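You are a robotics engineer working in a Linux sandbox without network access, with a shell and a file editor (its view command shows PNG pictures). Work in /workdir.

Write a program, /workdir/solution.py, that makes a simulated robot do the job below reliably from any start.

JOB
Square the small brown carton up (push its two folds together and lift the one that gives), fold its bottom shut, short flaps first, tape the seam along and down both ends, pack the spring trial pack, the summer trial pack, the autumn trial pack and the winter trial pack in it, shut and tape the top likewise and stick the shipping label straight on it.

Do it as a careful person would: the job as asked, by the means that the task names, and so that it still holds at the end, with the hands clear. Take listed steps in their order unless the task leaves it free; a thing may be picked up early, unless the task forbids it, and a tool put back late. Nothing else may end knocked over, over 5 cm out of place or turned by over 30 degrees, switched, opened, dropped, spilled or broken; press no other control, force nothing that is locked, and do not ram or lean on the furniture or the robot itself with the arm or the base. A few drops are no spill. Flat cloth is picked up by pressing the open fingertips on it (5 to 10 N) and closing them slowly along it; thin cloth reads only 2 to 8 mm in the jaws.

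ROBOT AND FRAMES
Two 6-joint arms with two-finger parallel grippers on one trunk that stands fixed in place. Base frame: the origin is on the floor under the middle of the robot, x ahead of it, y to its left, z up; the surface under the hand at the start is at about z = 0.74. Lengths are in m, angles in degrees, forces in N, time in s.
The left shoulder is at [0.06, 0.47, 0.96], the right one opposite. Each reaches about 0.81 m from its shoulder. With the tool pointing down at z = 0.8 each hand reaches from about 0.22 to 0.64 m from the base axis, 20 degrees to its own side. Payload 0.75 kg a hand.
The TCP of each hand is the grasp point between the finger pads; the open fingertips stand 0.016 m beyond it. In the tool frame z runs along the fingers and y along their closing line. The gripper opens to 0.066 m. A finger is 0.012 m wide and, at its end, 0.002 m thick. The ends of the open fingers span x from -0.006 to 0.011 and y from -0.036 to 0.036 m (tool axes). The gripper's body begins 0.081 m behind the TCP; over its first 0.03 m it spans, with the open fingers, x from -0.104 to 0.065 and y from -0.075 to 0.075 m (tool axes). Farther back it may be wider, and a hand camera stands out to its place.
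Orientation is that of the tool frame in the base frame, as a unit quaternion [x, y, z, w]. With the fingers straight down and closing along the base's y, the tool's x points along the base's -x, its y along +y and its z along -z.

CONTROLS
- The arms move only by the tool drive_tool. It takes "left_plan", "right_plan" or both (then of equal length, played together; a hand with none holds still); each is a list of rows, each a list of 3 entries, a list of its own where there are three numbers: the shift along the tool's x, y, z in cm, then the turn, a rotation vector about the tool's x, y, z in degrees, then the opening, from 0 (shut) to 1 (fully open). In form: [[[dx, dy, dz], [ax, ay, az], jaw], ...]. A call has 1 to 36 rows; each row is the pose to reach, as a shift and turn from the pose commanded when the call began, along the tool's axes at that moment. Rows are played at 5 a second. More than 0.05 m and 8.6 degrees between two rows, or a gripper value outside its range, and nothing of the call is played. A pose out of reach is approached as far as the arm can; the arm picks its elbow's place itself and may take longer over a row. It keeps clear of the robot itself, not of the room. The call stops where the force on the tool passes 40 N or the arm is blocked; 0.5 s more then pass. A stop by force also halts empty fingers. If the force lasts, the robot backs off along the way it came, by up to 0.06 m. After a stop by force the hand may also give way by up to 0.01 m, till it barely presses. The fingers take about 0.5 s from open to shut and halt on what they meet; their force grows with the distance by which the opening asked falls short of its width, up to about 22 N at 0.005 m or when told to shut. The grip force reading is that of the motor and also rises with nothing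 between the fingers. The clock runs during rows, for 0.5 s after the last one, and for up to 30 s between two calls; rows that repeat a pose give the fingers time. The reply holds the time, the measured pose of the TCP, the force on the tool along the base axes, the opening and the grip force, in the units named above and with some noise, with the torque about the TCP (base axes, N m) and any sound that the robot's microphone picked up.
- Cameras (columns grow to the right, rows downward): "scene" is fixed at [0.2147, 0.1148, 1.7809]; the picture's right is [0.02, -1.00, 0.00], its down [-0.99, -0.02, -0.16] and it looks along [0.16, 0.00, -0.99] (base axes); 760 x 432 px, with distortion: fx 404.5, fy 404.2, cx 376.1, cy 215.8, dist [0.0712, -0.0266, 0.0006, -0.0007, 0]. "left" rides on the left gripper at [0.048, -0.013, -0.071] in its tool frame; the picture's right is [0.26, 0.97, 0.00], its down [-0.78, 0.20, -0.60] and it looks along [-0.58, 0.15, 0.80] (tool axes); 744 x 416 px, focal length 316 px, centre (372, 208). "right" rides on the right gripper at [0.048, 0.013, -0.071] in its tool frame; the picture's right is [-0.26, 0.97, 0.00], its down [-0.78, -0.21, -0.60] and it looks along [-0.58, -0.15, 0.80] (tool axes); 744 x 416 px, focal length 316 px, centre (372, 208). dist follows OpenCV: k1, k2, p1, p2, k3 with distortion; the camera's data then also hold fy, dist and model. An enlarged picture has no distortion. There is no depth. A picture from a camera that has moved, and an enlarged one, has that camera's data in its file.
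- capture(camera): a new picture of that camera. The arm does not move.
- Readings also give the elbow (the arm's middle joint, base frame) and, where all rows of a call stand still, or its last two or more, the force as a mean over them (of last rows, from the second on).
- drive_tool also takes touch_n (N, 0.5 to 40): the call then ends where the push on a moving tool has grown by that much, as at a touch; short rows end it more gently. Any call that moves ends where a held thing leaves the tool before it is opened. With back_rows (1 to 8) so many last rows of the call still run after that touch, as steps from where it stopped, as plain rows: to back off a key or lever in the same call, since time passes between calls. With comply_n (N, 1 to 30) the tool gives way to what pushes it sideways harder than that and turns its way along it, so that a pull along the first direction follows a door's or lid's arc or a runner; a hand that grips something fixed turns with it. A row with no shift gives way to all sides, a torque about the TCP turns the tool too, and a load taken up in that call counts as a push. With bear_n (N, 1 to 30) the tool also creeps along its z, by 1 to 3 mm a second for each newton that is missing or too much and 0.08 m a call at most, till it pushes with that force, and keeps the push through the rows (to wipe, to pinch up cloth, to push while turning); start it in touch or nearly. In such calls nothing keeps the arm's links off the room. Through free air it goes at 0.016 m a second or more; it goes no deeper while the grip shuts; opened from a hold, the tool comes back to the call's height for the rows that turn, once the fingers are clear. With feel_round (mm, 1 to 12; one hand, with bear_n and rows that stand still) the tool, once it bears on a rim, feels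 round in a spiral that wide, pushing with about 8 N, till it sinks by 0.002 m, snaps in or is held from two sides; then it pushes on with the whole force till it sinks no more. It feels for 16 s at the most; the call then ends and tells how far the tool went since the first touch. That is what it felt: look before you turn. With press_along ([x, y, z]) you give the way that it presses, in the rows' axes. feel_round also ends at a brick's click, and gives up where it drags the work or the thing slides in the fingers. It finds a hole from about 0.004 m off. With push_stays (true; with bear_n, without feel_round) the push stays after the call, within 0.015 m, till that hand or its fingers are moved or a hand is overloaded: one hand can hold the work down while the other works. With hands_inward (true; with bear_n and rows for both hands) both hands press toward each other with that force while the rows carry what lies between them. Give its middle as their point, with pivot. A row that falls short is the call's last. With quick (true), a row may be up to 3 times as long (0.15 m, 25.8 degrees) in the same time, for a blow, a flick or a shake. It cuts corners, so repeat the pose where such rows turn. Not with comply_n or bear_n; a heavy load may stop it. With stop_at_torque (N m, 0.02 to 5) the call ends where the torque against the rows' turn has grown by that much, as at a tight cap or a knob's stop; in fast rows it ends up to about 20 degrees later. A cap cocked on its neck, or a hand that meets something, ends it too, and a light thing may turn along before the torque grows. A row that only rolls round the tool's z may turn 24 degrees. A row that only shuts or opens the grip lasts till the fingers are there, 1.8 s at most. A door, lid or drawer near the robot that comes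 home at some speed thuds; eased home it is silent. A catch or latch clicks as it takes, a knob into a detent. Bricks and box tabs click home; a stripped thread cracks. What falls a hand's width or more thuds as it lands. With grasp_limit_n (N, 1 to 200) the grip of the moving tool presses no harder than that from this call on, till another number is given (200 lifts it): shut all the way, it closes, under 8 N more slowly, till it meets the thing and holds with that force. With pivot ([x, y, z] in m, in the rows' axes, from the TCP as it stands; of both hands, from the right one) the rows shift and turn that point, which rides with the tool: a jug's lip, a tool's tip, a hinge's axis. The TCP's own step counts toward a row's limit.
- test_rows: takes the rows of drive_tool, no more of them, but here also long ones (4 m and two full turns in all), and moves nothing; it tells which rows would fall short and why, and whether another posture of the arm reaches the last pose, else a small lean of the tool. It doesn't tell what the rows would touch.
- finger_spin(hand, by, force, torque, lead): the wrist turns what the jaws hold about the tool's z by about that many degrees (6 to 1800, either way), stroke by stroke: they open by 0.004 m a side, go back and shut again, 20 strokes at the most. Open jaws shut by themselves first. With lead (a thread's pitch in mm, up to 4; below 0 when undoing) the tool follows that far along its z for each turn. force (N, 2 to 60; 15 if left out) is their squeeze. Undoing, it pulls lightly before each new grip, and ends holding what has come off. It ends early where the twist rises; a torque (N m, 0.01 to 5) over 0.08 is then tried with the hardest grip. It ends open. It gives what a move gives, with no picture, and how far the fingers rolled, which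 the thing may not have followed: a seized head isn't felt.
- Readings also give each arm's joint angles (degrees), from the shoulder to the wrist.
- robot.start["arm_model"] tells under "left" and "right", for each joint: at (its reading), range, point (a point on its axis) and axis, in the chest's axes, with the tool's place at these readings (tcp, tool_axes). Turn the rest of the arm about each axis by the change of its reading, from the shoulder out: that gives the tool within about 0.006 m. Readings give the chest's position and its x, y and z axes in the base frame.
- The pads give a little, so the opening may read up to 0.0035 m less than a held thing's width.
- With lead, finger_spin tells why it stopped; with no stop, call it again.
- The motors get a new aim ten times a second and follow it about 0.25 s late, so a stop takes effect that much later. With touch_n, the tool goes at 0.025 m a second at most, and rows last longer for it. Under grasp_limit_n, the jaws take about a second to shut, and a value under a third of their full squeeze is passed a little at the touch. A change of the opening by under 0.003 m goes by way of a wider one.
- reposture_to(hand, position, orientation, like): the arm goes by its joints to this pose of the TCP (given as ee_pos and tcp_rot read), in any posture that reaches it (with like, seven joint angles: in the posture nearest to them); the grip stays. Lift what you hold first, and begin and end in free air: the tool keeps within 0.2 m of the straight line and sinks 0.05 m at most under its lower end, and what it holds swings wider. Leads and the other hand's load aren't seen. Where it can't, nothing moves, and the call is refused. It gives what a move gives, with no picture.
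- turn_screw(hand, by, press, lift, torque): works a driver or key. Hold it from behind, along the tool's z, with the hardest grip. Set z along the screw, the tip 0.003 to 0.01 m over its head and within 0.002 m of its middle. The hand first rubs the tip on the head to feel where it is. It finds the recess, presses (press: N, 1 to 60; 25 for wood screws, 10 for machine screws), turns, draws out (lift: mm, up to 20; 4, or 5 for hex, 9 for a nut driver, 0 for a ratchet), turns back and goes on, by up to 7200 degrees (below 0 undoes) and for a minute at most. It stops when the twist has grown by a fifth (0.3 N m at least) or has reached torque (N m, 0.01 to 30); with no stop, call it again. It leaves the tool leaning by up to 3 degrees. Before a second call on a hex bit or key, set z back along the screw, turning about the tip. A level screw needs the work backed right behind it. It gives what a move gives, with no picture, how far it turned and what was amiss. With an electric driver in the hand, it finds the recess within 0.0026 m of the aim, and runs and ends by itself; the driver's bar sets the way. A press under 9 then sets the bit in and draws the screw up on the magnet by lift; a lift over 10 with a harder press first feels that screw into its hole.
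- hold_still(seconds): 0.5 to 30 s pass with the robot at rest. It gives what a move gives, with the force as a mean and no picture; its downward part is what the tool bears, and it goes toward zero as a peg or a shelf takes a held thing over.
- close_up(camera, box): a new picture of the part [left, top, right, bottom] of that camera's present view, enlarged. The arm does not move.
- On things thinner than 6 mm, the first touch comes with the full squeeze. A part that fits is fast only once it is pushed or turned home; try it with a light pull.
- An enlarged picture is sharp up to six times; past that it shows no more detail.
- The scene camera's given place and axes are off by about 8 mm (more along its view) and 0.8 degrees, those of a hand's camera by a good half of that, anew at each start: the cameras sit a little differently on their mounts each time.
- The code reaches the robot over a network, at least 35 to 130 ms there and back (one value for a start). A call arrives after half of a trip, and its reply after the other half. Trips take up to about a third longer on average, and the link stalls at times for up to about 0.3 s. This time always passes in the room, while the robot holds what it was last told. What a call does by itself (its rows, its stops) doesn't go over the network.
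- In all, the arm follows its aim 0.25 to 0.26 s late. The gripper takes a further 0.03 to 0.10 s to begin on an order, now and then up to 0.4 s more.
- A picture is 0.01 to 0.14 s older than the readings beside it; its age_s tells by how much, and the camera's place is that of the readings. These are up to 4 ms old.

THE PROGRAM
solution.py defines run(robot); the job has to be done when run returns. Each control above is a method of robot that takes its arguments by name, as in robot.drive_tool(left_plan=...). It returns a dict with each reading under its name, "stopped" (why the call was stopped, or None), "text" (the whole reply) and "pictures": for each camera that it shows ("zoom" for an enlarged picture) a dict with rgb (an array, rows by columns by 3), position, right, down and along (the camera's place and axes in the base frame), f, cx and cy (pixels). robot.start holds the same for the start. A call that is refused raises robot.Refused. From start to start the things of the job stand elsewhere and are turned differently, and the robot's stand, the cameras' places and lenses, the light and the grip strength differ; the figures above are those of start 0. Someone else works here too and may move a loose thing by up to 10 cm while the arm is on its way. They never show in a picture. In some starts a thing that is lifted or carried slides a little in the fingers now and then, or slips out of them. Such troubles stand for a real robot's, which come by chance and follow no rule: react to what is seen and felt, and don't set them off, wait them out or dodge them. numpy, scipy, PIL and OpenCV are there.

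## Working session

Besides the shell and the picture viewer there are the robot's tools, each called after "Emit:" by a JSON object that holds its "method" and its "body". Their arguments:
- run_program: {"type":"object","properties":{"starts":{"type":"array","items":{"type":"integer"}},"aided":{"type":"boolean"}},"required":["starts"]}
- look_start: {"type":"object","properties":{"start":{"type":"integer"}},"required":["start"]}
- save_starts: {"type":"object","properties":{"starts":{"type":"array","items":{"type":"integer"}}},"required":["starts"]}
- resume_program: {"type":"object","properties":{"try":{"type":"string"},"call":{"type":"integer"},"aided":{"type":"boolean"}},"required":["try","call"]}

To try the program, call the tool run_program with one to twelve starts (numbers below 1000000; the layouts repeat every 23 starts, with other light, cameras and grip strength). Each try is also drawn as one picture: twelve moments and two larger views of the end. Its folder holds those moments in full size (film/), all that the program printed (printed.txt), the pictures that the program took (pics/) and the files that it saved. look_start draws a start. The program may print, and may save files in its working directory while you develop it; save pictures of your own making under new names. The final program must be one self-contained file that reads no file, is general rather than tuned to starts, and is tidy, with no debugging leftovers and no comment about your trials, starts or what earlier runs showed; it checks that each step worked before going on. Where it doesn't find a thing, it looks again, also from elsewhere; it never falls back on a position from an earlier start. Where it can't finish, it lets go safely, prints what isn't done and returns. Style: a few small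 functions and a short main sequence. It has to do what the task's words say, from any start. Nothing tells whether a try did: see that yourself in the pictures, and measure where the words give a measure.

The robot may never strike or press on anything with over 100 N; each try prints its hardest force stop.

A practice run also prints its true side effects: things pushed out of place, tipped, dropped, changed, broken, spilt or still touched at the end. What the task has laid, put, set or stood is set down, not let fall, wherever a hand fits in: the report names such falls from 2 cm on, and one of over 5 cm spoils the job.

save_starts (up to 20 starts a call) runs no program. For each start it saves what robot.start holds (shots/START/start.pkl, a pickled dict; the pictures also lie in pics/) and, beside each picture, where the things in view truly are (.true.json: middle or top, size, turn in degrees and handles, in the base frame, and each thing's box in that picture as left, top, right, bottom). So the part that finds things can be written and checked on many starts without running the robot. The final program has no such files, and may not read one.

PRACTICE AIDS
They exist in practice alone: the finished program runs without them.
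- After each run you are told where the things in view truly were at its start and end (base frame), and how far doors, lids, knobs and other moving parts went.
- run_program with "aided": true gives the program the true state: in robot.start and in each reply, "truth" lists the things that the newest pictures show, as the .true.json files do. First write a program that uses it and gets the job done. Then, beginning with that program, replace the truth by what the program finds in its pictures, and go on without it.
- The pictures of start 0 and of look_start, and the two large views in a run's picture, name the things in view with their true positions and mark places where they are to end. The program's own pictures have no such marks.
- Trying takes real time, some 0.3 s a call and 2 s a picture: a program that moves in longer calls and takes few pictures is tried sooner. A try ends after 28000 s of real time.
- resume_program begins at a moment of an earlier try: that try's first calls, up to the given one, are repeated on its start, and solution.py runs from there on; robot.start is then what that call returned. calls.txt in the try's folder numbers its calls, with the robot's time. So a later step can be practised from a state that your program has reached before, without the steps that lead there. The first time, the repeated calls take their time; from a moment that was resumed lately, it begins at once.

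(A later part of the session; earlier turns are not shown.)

View /workdir/tmp/a.png

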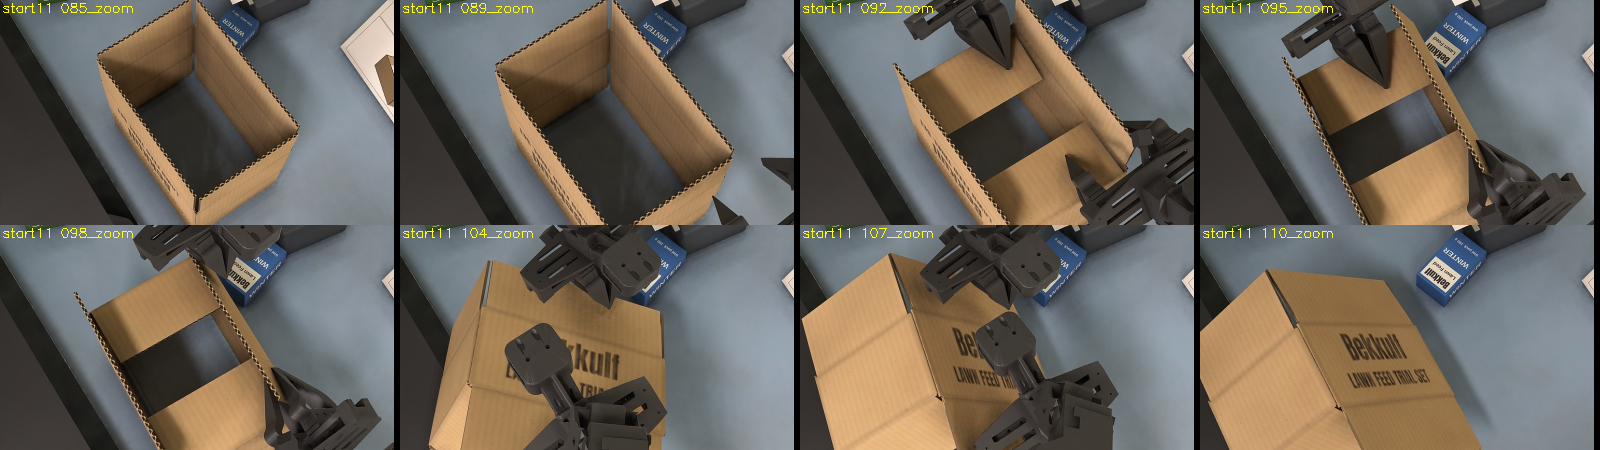

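```bash
cd /workdir; wc -l src/*.py tmp/*.py; cat src/core.py src/rig.py
```

```text
  169 src/core.py
  155 src/dev.py
   78 src/dev0.py
  150 src/job.py
  119 src/rig.py
    4 tmp/ck.py
  704 tmp/dry.py
  106 tmp/e1.py
   25 tmp/err.py
   20 tmp/flaps.py
   37 tmp/flaps_old.py
   12 tmp/flip.py
   16 tmp/guns.py
    8 tmp/k.py
   16 tmp/k2.py
    8 tmp/lay.py
   14 tmp/mont.py
   24 tmp/pack.py
    9 tmp/r.py
    6 tmp/t.py
   80 tmp/tape.py
   25 tmp/util.py
 1785 total
import re

import cv2
import numpy as np
from scipy.optimize import least_squares
from scipy.spatial.transform import Rotation

SIDES = ("left", "right")
TABLE = 0.74
TIP = 0.016                      # fingertips beyond the TCP
JAW = 0.066                      # widest opening
LIMITS = np.array([[-175, 175], [-104, 70], [2, 178], [-175, 175], [-105, 126], [-175, 175]], float)
UPPER, CRANK, FORE, HAND = 0.3059, 11.23, 0.3, 0.2
X, Y, Z = np.eye(3)


class Failed(Exception):
    """A step of the job cannot be done."""


class Stopped(Failed):
    """A move has ended early."""


class Slipped(Failed):
    """What a hand carried has left it."""


# ---------------------------------------------------------------- geometry

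def unit(v):
    v = np.asarray(v, float)
    return v / np.linalg.norm(v)


def wrap(a, period=360.0):
    return (a + period / 2) % period - period / 2


def sind(a):
    return np.sin(np.radians(a))


def cosd(a):
    return np.cos(np.radians(a))


def heading(v):
    return float(np.degrees(np.arctan2(v[1], v[0])))


def shift(*p):
    T = np.eye(4)
    T[:3, 3] = p[0] if len(p) == 1 else p
    return T


def turn(axis, angle, about=(0, 0, 0)):
    T = np.eye(4)
    T[:3, :3] = cv2.Rodrigues(unit(axis) * np.radians(angle))[0]
    T[:3, 3] = np.asarray(about, float) - T[:3, :3] @ about
    return T


def rotvec(T):
    return Rotation.from_matrix(T[:3, :3]).as_rotvec(degrees=True)


def twist(v):
    """Pose from a shift (m) and a rotation vector (degrees)."""
    T = shift(v[:3])
    T[:3, :3] = cv2.Rodrigues(np.radians(np.asarray(v[3:6], float)))[0]
    return T


def inv(T):
    return np.linalg.inv(T)


def apply(T, points):
    return np.asarray(points, float) @ T[:3, :3].T + T[:3, 3]


def tool(p, z, x=None, y=None):
    """Pose at p with its z axis along z and its x (or y) axis as near as may be to the one given."""
    z = unit(z)
    y = unit(np.cross(z, x)) if y is None else unit(np.cross(z, np.cross(y, z)))
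    T = shift(p)
    T[:3, :3] = np.column_stack([np.cross(y, z), y, z])
    return T


def tip(p, z, x=None, y=None):
    """Like tool, but p is where the fingertips are."""
    return tool(p, z, x, y) @ shift(0, 0, -TIP)


# -------------------------------------------------------------- kinematics

def mirror(side):
    return 1.0 if side == "right" else -1.0


def shoulder(side):
    return np.array([0.06, -0.47 * mirror(side), 0.96])


def links(side, q):
    """Frames of the elbow, the wrist and the TCP for joint angles q."""
    s = mirror(side)
    elbow = shift(shoulder(side)) @ turn(Z, s * q[0]) @ turn(Y, q[1]) @ shift(UPPER * sind(CRANK), 0, UPPER * cosd(CRANK))
    wrist = elbow @ turn(Y, q[2] - 90) @ shift(FORE, 0, 0) @ turn(X, s * q[3]) @ turn(Y, q[4])
    return elbow, wrist, wrist @ turn(X, s * q[5]) @ shift(HAND, 0, 0) @ turn(Y, 90)


def joints(side, T, near):
    """Joint angles for the pose T that continue from the angles near; None if it is too far away."""
    s = mirror(side)
    w = T[:3, 3] - HAND * T[:3, 2] - shoulder(side)
    d = np.linalg.norm(w)
    if not 0.05 < d < UPPER + FORE - 0.002:
        return None
    yaw = heading(w)
    lean = heading([w[2], np.hypot(w[0], w[1])]) - np.degrees(np.arccos((UPPER**2 + d * d - FORE**2) / (2 * UPPER * d)))
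    pitch = lean + 90 - np.degrees(np.arccos((UPPER**2 + FORE**2 - d * d) / (2 * UPPER * FORE)))
    M = turn(Y, -pitch) @ turn(Z, -yaw) @ T @ turn(Y, -90)
    a, b, c = heading([-M[2, 0], M[1, 0]]), np.degrees(np.arccos(np.clip(M[0, 0], -1, 1))), heading([M[0, 2], M[0, 1]])
    options = [np.array([s * yaw, lean - CRANK, pitch + 90 - lean + CRANK,
                         near[3] + wrap(s * a + k - near[3]), -b if k else b, near[5] + wrap(s * c + k - near[5])])
               for k in (0, 180)]
    return min(options, key=lambda q: np.abs(q - near).sum())


def posture(side, T, flipped=False):
    """Joint angles for the pose T with the wrist bent the usual way, or the other way."""
    q = joints(side, T, np.zeros(6))
    if q is not None and (q[4] < 0) != flipped:
        q[3:] = wrap(q[3] + 180), -q[4], wrap(q[5] + 180)
    return q


def margin(q):
    """Degrees to the nearest joint limit."""
    return -99.0 if q is None else float(min((q - LIMITS[:, 0]).min(), (LIMITS[:, 1] - q).min()))


def between(A, B, step, angle, extra=0.0, count=None):
    """Poses from A (left out) to B: a straight line, the fingers swinging the shortest way while they roll."""
    axis = np.cross(A[:3, 2], B[:3, 2])
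    swing = heading([A[:3, 2] @ B[:3, 2], np.linalg.norm(axis)])
    axis = axis if swing > 1e-6 else X
    roll = heading((turn(axis, swing) @ A)[:3, :3].T @ B[:3, 0]) + extra
    n = count or int(max(1, np.ceil(np.linalg.norm(B[:3, 3] - A[:3, 3]) / step), np.ceil(np.hypot(swing, roll) / angle)))
    poses = []
    for t in np.arange(1, n + 1) / n:
        T = turn(axis, swing * t) @ A @ turn(Z, roll * t)
        T[:3, 3] = A[:3, 3] + t * (B[:3, 3] - A[:3, 3])
        poses.append(T)
    return poses


def follow(side, poses, q):
    """The least margin to the joint limits along the poses, and the joint angles at their end."""
    worst = 99.0
    for T in poses:
        p = joints(side, T, q)
        worst = min(worst, margin(p))
        q = q if p is None else p
    return worst, q


# ------------------------------------------------------------------ motion

class Rig:
    """The robot, moved by poses in the base frame."""
    load = None

    def __init__(self, robot):
        self.robot = robot
        self.last = robot.start
        self.load = None
        self.aim = {s: self.pose(s) for s in SIDES}
        self.jaw = {s: float(np.clip(round(self.width(s) / JAW, 1), 0, 1)) for s in SIDES}

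    def pose(self, side):
        T = shift(self.last[side + "_ee_pos"])
        T[:3, :3] = Rotation.from_quat(self.last[side + "_tcp_rot"]).as_matrix()
        return T

    def angles(self, side):
        return np.delete(np.array(self.last[side + "_joint angles"], float), 2)

    def width(self, side):
        return self.last[side + "_gripper_width"]

    def force(self, side):
        return np.array(self.last[side + "_ft_force"])

    def legs(self, side, ways, step, angle):
        """Rows (pose, opening) for each of the ways; a way is a pose, an opening, both, or None to wait."""
        A, jaw, q, legs = self.aim[side], self.jaw[side], self.angles(side), []
        for way in ways:
            B, jaw = way if isinstance(way, tuple) else (A, jaw) if way is None else (A, way) if np.isscalar(way) else (way, jaw)
            tries = []
            for extra in (0, 360, -360):
                poses = between(A, B, step, angle, extra)
                tries.append((*follow(side, poses, q), extra, len(poses)))
                if abs(tries[-1][1][5]) < 178:
                    break
            worst, q, extra, n = max(tries, key=lambda t: t[0])
            if worst < 0:
                self.warn(side, worst, B, q)
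            legs.append((A, B, extra, n, jaw))
            A = B
        return legs

    def warn(self, *a):
        pass

    def move(self, left=None, right=None, step=0.03, angle=7.0, **options):
        """Take one or both hands through their ways, in step with each other. Returns False if stopped early."""
        plans = {s: w if isinstance(w, list) else [w] for s, w in zip(SIDES, (left, right)) if w is not None}
        count = max(len(w) for w in plans.values())
        legs = {s: self.legs(s, w + [None] * (count - len(w)), step, angle) for s, w in plans.items()}
        rows = {s: [] for s in plans}
        for k in range(count):
            n = max(legs[s][k][3] for s in plans)
            for s in plans:
                A, B, extra, _, jaw = legs[s][k]
                rows[s] += [(T, jaw) for T in between(A, B, step, angle, extra, n)]
        total = len(next(iter(rows.values())))
        size = int(np.ceil(total / np.ceil(total / 36)))
        return all(self.play({s: r[k:k + size] for s, r in rows.items()}, options) for k in range(0, total, size))

    def go(self, side, *ways, **options):
        return self.move(**{side: list(ways)}, **options)

    def fly(self, left=None, right=None, jaw=None, flipped=False, rate=8.0):
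        """Go through free air to these poses, turning all joints evenly."""
        paths = {}
        for s, T in zip(SIDES, (left, right)):
            if T is not None:
                p, q = joints(s, self.aim[s], self.angles(s)), posture(s, T, flipped)
                if margin(q) < 0:
                    raise Failed("a pose is out of reach")
                paths[s] = (self.angles(s) if p is None else p, q, T)
        count = int(1 + max(np.abs(q - p).max() / rate for p, q, _ in paths.values()))
        self.move(**{s: [(T, self.jaw[s] if jaw is None else jaw)
                         for T in [links(s, p + (q - p) * k / count)[2] for k in range(1, count)] + [T]]
                     for s, (p, q, T) in paths.items()}, step=0.045, angle=8.3)

    def play(self, rows, options):
        plans = {}
        for s, r in rows.items():
            steps = [(inv(self.aim[s]) @ T, jaw) for T, jaw in r]
            plans[s + "_plan"] = [[(100 * D[:3, 3]).tolist(), rotvec(D).tolist(), float(jaw)] for D, jaw in steps]
        self.last = self.robot.drive_tool(**plans, **options)
        text, why = self.last["text"], self.last["stopped"]
        stopped = "out of reach" in text or why
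        for s, r in rows.items():
            self.aim[s], self.jaw[s] = self.reached(s, r) if stopped else r[-1]
        if stopped and "row's line" not in text:
            self.aim.update({s: self.pose(s) for s in (SIDES if why else rows)})
        if why and "held thing left" in why:
            if self.load:
                raise Slipped(self.load + " has slipped out of the fingers")
            done = int(re.search(r"row (\d+)", why).group(1))
            return self.move(**{s: r[min(done, len(r)) - 1:] for s, r in rows.items()}, **options)
        if stopped and not options.get("touch_n"):
            raise Stopped(why or "a pose is out of reach")
        return not stopped

    def reached(self, side, rows):
        """The point of the rows' path nearest to where the tool stopped."""
        now, A, near = self.pose(side), self.aim[side], []
        for B, jaw in rows:
            near += [(T, jaw) for T in [A] + between(A, B, 0.001, 0.5)]
            A = B
        return min(near, key=lambda r: np.linalg.norm(r[0][:3, 3] - now[:3, 3]) + 0.002 * np.linalg.norm(rotvec(inv(r[0]) @ now)))

    def look(self, camera):
        return self.robot.capture(camera=camera)["pictures"][camera]

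    def repose(self, side, T, q):
        """Go to a pose by the joints, ending in the posture nearest to the joint angles q."""
        self.last = self.robot.reposture_to(hand=side, position=T[:3, 3].tolist(), like=np.insert(q, 2, 0).tolist(),
                                            orientation=Rotation.from_matrix(T[:3, :3]).as_quat().tolist())
        self.aim[side] = T
```

```bash
cd /workdir; cat src/job.py src/dev.py; cat b.sh d.sh l.sh
```

```text
# ------------------------------------------------------------------ carton

LENGTH, WIDTH, HEIGHT, FLAP, BOARD = 0.22, 0.15, 0.101, 0.075, 0.0035
PARK = {"left": (0.30, 0.40, 1.05), "right": (0.30, -0.40, 1.05)}


def place(x, y, yaw=0.0, z=TABLE):
    return shift(x, y, z) @ turn(Z, yaw)


def finger(p, toward, lean, roll=0.0):
    """Fingertips at p, pointing down and leaning toward a heading; at no roll the hand's camera is underneath."""
    return shift(p) @ turn(Z, toward) @ turn(Y, 180 - lean) @ turn(Z, roll) @ shift(0, 0, -TIP)


def lifted(T, height):
    return shift(0, 0, height) @ T


def feel(rig, side, way, force=6):
    """Move until something is touched; False if nothing is."""
    return not rig.go(side, shift(way) @ rig.aim[side], step=0.004, touch_n=force)


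def park(rig, *sides):
    rig.fly(**{s: finger(PARK[s], 0, 10) for s in sides or SIDES}, jaw=1.0)


def drag_flat(rig, C, goal):
    """Press on the flat carton with both hands and slide it toward the goal, turning it by 50 degrees at most."""
    by = np.clip(wrap(heading(goal[:3, 0]) - heading(C[:3, 0])), -50, 50)
    a, b = apply(C, [0.075, 0, 0.012]), apply(goal, [0.075, 0, 0.012])

    def at(side, t, z):
        toward = 90 * mirror(side) + by * (t - 0.5)
        return finger(a + t * (b - a) + [-0.1 * cosd(toward), -0.1 * sind(toward), z], 50 * mirror(side), 25)

    rig.move(**{s: [(at(s, 0, 0.12), 0.0), at(s, 0, 0.02)] for s in SIDES})
    depth = {}
    for s in SIDES:
        if not feel(rig, s, -0.045 * Z):
            raise Failed("the flat carton is not under the fingers")
        depth[s] = rig.aim[s][2, 3] - at(s, 0, 0)[2, 3] - 0.002
    rig.move(**{s: [at(s, t, depth[s]) for t in np.linspace(0, 1, 7)] + [None] for s in SIDES}, step=0.012)
    rig.move(**{s: at(s, 1, 0.1) for s in SIDES})


def fold_hands(C):
    """Poses of the hand that blocks the left fold (with its outer finger) and of the one that lifts the right fold."""
    def block(u, z, jaw=1.0):
        return C @ finger([u, 0, z], 0, 30, -90) @ shift(0, -jaw * JAW / 2, 0), jaw

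    def push(u, z, lean=10):
        return C @ finger([u, 0, z], 180, lean, 90), 0.0

    return block, push


def settle(rig, side, T, tolerance=0.002):
    """Bring the measured pose to T by aiming off; returns the offset of the aim, to be kept for moves nearby."""
    for _ in range(4):
        error = T[:3, 3] - rig.pose(side)[:3, 3]
        twisted = rotvec(T @ inv(rig.pose(side)))
        if np.linalg.norm(error) < tolerance and np.linalg.norm(twisted) < 2.5:
            break
        A = twist([0, 0, 0, *(0.7 * twisted)]) @ rig.aim[side]
        A[:3, 3] = rig.aim[side][:3, 3] + 0.9 * error
        rig.go(side, A)


def strain(side, T):
    """How hard a pose is for the arm: zero in the middle of its range, 100 or more out of reach."""
    q = joints(side, T, np.array([0, 0, 90, 0, 60, 0.0]))
    return 100.0 if margin(q) < 0 else max(0, 45 - q[2]) + max(0, 25 - margin(q)) + max(0, 20 - abs(q[4])) + 0.03 * abs(q[5])


# ------------------------------------------------------------------- packs

PACK = np.array([0.052, 0.09, 0.04])


def outline(P, size, n=5):
    """Points all over the footprint of a thing."""
    grid = np.linspace(-0.5, 0.5, n)
    return apply(P, [[a * size[0], b * size[1], 0] for a in grid for b in grid])


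def gap(P, size, points):
    """Least distance on the table from the points to the footprint of a thing."""
    return np.linalg.norm(np.maximum(np.abs(apply(inv(P), points)[:, :2]) - np.array(size[:2]) / 2, 0), axis=1).min()


def pack_grip(P):
    """The easiest pose of the left hand, relative to the pack, that takes it across its width."""
    grips = [(abs(lean) * 0.4 + abs(tilt) * 1.2, shift(0, 0, 0.03) @ turn(Z, way) @ turn(X, tilt) @ turn(Y, 180 - lean))
             for way in (90, -90) for lean in range(-30, 41, 10) for tilt in (0, -7, 7, -14, 14)]
    return min(grips, key=lambda g: g[0] + strain("left", P @ g[1]) + strain("left", lifted(P @ g[1], 0.06)))[1]


def take_pack(rig, P):
    grip = pack_grip(P)
    rig.go("left", (lifted(P @ grip, 0.10), 1.0), lifted(P @ grip, 0.04))
    settle(rig, "left", lifted(P @ grip, 0.04))
    rig.go("left", lifted(rig.aim["left"], -0.04), step=0.012)
    rig.go("left", 0.0)
    if not 0.044 < rig.width("left") < 0.058:
        return None
    rig.go("left", lifted(rig.aim["left"], 0.09), step=0.02)
    return grip


def set_pack(rig, T):
    rig.go("left", lifted(T, 0.09), lifted(T, 0.02))
    settle(rig, "left", lifted(T, 0.02), 0.004)
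    feel(rig, "left", -0.035 * Z)
    rig.go("left", 1.0)
    rig.go("left", lifted(rig.aim["left"], 0.09), step=0.02)


def free_spot(others, grip):
    """A place on the left of the table with room for the fingers, clear of the other things."""
    points = np.vstack([outline(P, size) for P, size in others])
    spots = [place(x, y, yaw) for x in np.arange(0.27, 0.62, 0.02) for y in np.arange(0.23, 0.46, 0.02) for yaw in range(-180, 180, 30)]
    room = [min(gap(P, PACK + [0.03, 0, 0], points), 0.49 - outline(P, PACK, 2)[:, 1].max(), outline(P, PACK, 2)[:, 1].min() - 0.17, 0.035) for P in spots]
    best = np.argsort(room)[::-1][:150]
    return spots[max(best, key=lambda k: 1000 * room[k] - strain("left", spots[k] @ grip))]


def stand_up(rig, B, goal, see=lambda *a: 0):
    foot = goal[2, 3] - TABLE
    """Take the lying tube B by its two near short flaps and stand it on its far end at goal; both are at its middle."""
    def both(*ways, **options):
        rig.move(**{s: [(T @ finger([mirror(s) * 0.11, -0.092, 0.012], 90 + 12 * mirror(s), 62) @ shift(0, 0, -back), jaw) for T, back, jaw in ways]
                    for s in SIDES}, **options)

    rig.fly(**{s: lifted(B, 0.10) @ finger([mirror(s) * 0.125, -0.092, 0.012], 90 + 12 * mirror(s), 62) @ shift(0, 0, -0.07) for s in SIDES}, jaw=1.0)
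    both((lifted(B, 0.01), 0.045, 1.0))
    see('near')
    both((lifted(B, 0.005), 0, 1.0), step=0.012)
    rig.move(0.0, 0.0)
    see('gripped')
    high = [shift(0, 0, TABLE + 0.03 + foot * sind(a) + 0.075 * cosd(a) - T[2, 3]) @ T @ turn(X, -a) for T, a in zip(between(B, goal, 1, 1, count=6), range(15, 91, 15))]
    both((shift(0, 0, TABLE + 0.115 - B[2, 3]) @ B, 0, 0.0), *[(T, 0, 0.0) for T in high], step=0.015, angle=5)
    see('turned')
    both((lifted(goal, 0.003) @ turn(X, -90), 0, 0.0), step=0.008)
    see('down')
    rig.move(1.0, 1.0)
    both((lifted(goal, 0.07) @ turn(X, -90), 0.03, 1.0), step=0.015)


# ================= development only
import pickle, time, os, sys, json
np.set_printoptions(precision=4, suppress=True, linewidth=200)
LOG=open('log.txt','a') if os.path.basename(os.path.dirname(os.getcwd()))=='runs' else sys.stdout
def log(*a):
    print(*a,file=LOG); LOG.flush()
class Spy:
    def __init__(s,robot):
        s.g=None; s.r=robot; s.start=robot.start; s.Refused=robot.Refused; s.n=0; s.truth={}; s.note(robot.start); s.hist=[]
    def note(s,r):
        if 'truth' in r:
            s.now={t['name'].replace('small brown carton','C').strip():t for t in r['truth']}
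            s.truth.update(s.now)
    def __getattr__(s,name):
        f=getattr(s.r,name)
        def call(**kw):
            if s.g is not None and s.n: snap(s.g,str(s.n))
            r=f(**kw); s.n+=1; s.note(r)
            s.hist.append((s.n,name,kw,{k:v for k,v in r.items() if k!='pictures'}))
            lines=[l for l in r['text'].split('\n') if not l.strip().startswith(('clock','left_','right_','chest','left j','right j','stops so far')) and l.strip() and 'times; it has' not in l]
            if (r.get('stopped') and 'as much as was asked' not in r['stopped']) or (not r.get('stopped') and lines and name not in('capture','close_up')): log('  #%d %s:'%(s.n,name),str(r.get('stopped') or '')[:90],'|',' / '.join(l[:200] for l in lines if l not in str(r.get('stopped')) and str(r.get('stopped')) not in l))
            return r
        return call
Rig.warn=lambda s,side,worst,B,q: log('  LIMIT',side,round(worst,1),B[:3,3],q.round(0))
def show(g,h,tag=''):
    P=g.pose(h); A=g.aim[h]
    log(tag,h[0],'#%d t%.0f'%(g.robot.n,g.last['clock']),'p',P[:3,3],'e',((P-A)[:3,3]*1000).round(0),rotvec(P@inv(A)).round(1),'F',g.force(h),'M',g.last[h+'_moment'],'w',g.width(h),'q',g.angles(h).round(0))
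def st(g,tag='',cap=False):
    if cap: g.look('scene')
    t=g.robot.now
    s=' '.join(''.join(w[0] for w in k.split()[1:])+'=%.1f'%v['now'] for k,v in sorted(t.items()) if 'now' in v)
    c=t.get('C')
    log(tag,'#%d'%g.robot.n,s,'|',(c['centre'],c['yaw'],c['tilt']) if c else None,'| F',g.force('left'),g.force('right'))
def project(pic,P):
    d=np.array(P,float)-pic['position']
    x=d@pic['right']/(d@pic['along']); y=d@pic['down']/(d@pic['along'])
    if 'dist' in pic:
        k1,k2,p1,p2,k3=pic['dist']; r2=x*x+y*y; s=1+k1*r2+k2*r2*r2+k3*r2**3
        x,y=x*s+2*p1*x*y+p2*(r2+2*x*x),y*s+p1*(r2+2*y*y)+2*p2*x*y
    return np.stack([pic['cx']+pic['f']*x,pic['cy']+pic.get('fy',pic['f'])*y],-1)
def peek(g,P,half=130,cam='scene'):
    pic=g.scene0 if cam=='scene' else g.look(cam)
    u,v=project(pic,P); H,W=pic['rgb'].shape[:2]
    hw=half*(pic['f']/450 if cam=='scene' else 1); hh=hw*H/W
    u=np.clip(u,hw,W-hw); v=np.clip(v,hh,H-hh)
    return g.robot.close_up(camera=cam,box=[int(u-hw),int(v-hh),int(u+hw),int(v+hh)])
def snap(g,name,**extra):
    os.makedirs('ck',exist_ok=True)
    d={k:v for k,v in g.__dict__.items() if k not in('robot','scene0')}
    d['last']={k:v for k,v in d['last'].items() if k!='pictures'}
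    pickle.dump((d,extra,g.robot.n,g.robot.truth,{k:(v if k!='rgb' else np.zeros(v.shape[:2]+(0,))) for k,v in g.scene0.items()}),open('ck/%s.pkl'%name,'wb'))
def checkpoint(g,name,**extra):
    snap(g,name,**extra); log('CHECKPOINT',name,'call',g.robot.n,'t',g.last['clock'])
def begin(robot,run=None,name=None):
    spy=Spy(robot)
    if run is None:
        g=Rig(spy); g.scene0=robot.start.get('pictures',{}).get('scene') or g.look('scene'); spy.g=g; return g,{}
    import glob
    d,extra,n,truth,scene0=pickle.load(open(glob.glob('/workdir/runs/%s*/ck/%s.pkl'%(run if isinstance(run,str) else '%03d_'%run,name))[0],'rb')); g=Rig.__new__(Rig); g.__dict__.update(d); g.robot=spy; spy.n=n; spy.truth={**truth,**spy.truth}
    g.scene0=scene0; spy.g=g; log('resumed at',n,'clock',g.last['clock'],robot.start.get('clock'))
    return g,extra
def CF(g):
    t=g.robot.truth
    if 'C' in g.robot.now or 'C inside' not in g.robot.now:
        c=t['C']; return shift(c['centre'][0],c['centre'][1],0.74)@turn(Z,c['yaw'])
    c=t['C inside']; return shift(c['top'][0],c['top'][1],0.74)@turn(Z,c['yaw'])@shift(0,0.045,0)
def touch(g,h,d=(0,0,-0.05),n=6):
    return not g.go(h,shift(d)@g.aim[h],step=0.004,touch_n=n)
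def watch(side,P,frm,d=0.25):
    """pose from which the hand's camera looks at P from the direction frm"""
    s=mirror(side); al=unit([-0.58,-0.15*s,0.80]); dn=unit([-0.78,-0.21*s,-0.60])
    cam=tool([0.048,0.013*s,-0.071],al,y=dn); frm=unit(frm)
    return tool(np.array(P)+d*frm,-frm,y=Z)@inv(cam)
def wall(g):
    t=g.robot.now
    for k in('C left wall','C right wall'):
        if k in t: return t[k]['now']
    return 180-t['C back wall']['now']

def variant(options):
    import fcntl
    with open('/workdir/tmp/counter','a+') as f:
        fcntl.flock(f,fcntl.LOCK_EX); f.seek(0); n=len(f.read()); f.write('x')
    v=options[n%len(options)]; log('VARIANT',v,time.strftime('%H:%M:%S')); return v
ROLLER=np.array([0.106,-0.060,0])
def gun_at(p,travel,phi):
    travel=unit(travel); down=-Z
    G=np.eye(4); G[:3,0]=cosd(phi)*down+sind(phi)*travel; G[:3,1]=sind(phi)*down-cosd(phi)*travel; G[:3,2]=np.cross(travel,down)
    G[:3,3]=np.array(p)-G[:3,:3]@ROLLER; return G
NAMES=('spring','summer','autumn','winter')
def TP(g,name):
    t=g.robot.truth[name]; return place(t['centre'][0],t['centre'][1],t['yaw'])
def clear_packs(g):
    for n in NAMES:
        g.look('scene') if n=='spring' else None
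        P=TP(g,n+' trial pack'); o=outline(P,PACK,2)
        if o[:,1].min()<0.18 and o[:,0].min()<0.55:
            grip=take_pack(g,P); show(g,'left',n)
            if grip is None: log('MISSED',n); g.go('left',1.0); g.go('left',lifted(g.aim['left'],0.1)); continue
            S=free_spot([(TP(g,m+' trial pack'),PACK) for m in NAMES if m!=n]+[(TP(g,'label feeder'),[0.12,0.20])],grip)
            set_pack(g,S@grip); g.look('scene'); g.robot.truth[n+' trial pack']={'centre':S[:3,3],'yaw':heading(S[:3,0])}; log(n,'to',S[:2,3],heading(S[:3,0]),g.robot.now.get(n+' trial pack',{}).get('centre'))
def dump(g,*keys):
    for k,v in sorted(g.robot.now.items()):
        if k.startswith(keys or 'C'): log('   ',k,{a:b for a,b in v.items() if a not in('name','box','moves','shut_open','handles','size')})
def stroke(g,side,ways,q=None):
    A=g.aim[side]; q=g.angles(side); w=99
    for B in ways:
        m,q=follow(side,between(A,B,0.02,5),q); w=min(w,m); A=B
    return w,q
def BF(g):
    t=g.robot.now.get('C inside') or g.robot.truth['C inside']
    return place(t['top'][0],t['top'][1],t['yaw'],0.917 if t['top'][2]>0.88 else 0.845)
class Dry:
    """kinematic stand-in for the robot"""
    Refused=Exception
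    def __init__(s,aim=None,q=None):
        s.aim=aim or {h:finger(PARK[h],0,10) for h in SIDES}; s.q=q or {h:joints(h,s.aim[h],np.array([0,0,90,0,60,0.])) for h in SIDES}
        s.w={h:0.066 for h in SIDES}; s.t=0; s.verbose=False; s.start=s.reply()
    def reply(s):
        r={'clock':s.t,'text':'','stopped':None,'pictures':{'scene':{'rgb':np.zeros((432,760,3)),'position':np.array([.2,0,1.8]),'right':-Y,'down':-X,'along':-Z,'f':400,'cx':380,'cy':216}}}
        for h in SIDES:
            r.update({h+'_ee_pos':s.aim[h][:3,3].tolist(),h+'_tcp_rot':Rotation.from_matrix(s.aim[h][:3,:3]).as_quat().tolist(),h+'_joint angles':np.insert(s.q[h],2,0).tolist(),h+'_gripper_width':s.w[h],h+'_ft_force':[0,0,0],h+'_moment':[0,0,0]})
        return r
    def drive_tool(s,**kw):
        out=''
        for h in SIDES:
            rows=kw.get(h+'_plan')
            if not rows: continue
            n=len(rows)
            A=s.aim[h]; worst=99; fast=0; low=99
            for d,a,j in rows:
                T=A@twist([*(np.array(d)/100),*a]); q=joints(h,T,s.q[h]); worst=min(worst,margin(q))
                if q is not None: fast=max(fast,np.abs(q-s.q[h]).max()); s.q[h]=q; low=min(low,q[2])
            s.aim[h]=T; s.w[h]=j*JAW
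            out+=' %s m%.0f f%.0f e%.0f %s'%(h[0],worst,fast,low,s.q[h].round(0))
        s.t+=n/5+0.5; print('  dry t%.0f'%s.t,out); return s.reply()
    def reposture_to(s,hand,position,orientation,like):
        T=shift(position); T[:3,:3]=Rotation.from_quat(orientation).as_matrix(); s.aim[hand]=T; s.q[hand]=joints(hand,T,np.delete(like,2)); print('  repose',hand,s.q[hand].round(0)); return s.reply()
    def capture(s,**k): return s.reply()
    close_up=hold_still=capture
def dry(): return Rig(Dry())
def GF(g):
    t=g.robot.truth['red tape gun']; return place(t['centre'][0],t['centre'][1],t['yaw'],0.769)@shift(0.036,0.008,0)
def hold(beta): return tool([-0.078,-0.024,0],[sind(beta),0,-cosd(beta)],x=X)
def gunlog(g):
    t=g.robot.now.get('red tape gun'); return t and (t['centre'],t['yaw'],t['tilt'],t['handles'])
def gun_true(g):
    t=g.robot.truth['red tape gun']; c=np.array(t['centre']); d=np.array(t['handles'][0])-c
    y=(g.pose('right')@inv(hold(45)))[:3,1]
    A=tool(c,d,y=y); R=tool([-0.036,-0.008,0],[-0.0943,-0.0167,0],y=Y)
    return A@inv(R)
def roller(g,B):
    G=inv(B)@gun_true(g); return 'roller',apply(G,ROLLER),'phi %.0f side %.0f'%(heading([-G[2,0],-G[0,0]]),np.degrees(np.arcsin(G[2,2])))
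#!/bin/bash
# build solution.py for an experiment
cd /workdir; rm -f tmp/counter; cat src/core.py src/rig.py src/job.py src/dev.py "$@" > solution.py; python3 -m py_compile solution.py && date
#!/bin/bash
# dry-run: d.sh 'python code'
cd /workdir; cat src/core.py src/rig.py src/job.py src/dev.py tmp/e1.py > tmp/dry.py; echo "$1" >> tmp/dry.py; python3 tmp/dry.py
#!/bin/bash
# logs and montage of the last K runs:  K=1 N=60 M=12 l.sh [pattern] [cols] [width]
cd /workdir; date; rm -f tmp/a.png; F=""
for R in $(ls -d runs/* | sort -V | tail -${K:-1}); do echo "== $R"; cat $R/log.txt | grep -v 'stops so far: [0-9]*, the hardest at [0-9]* N$' | cut -c1-${W:-220} | tail -${N:-60}
F="$F $(ls $R/pics/*.png 2>/dev/null | grep -v /000_ | grep -E "${1:-zoom}" | tail -${M:-12})"; done
[ -n "$(echo $F)" ] && python3 tmp/mont.py tmp/a.png ${2:-3} ${3:-500} $F; true
```

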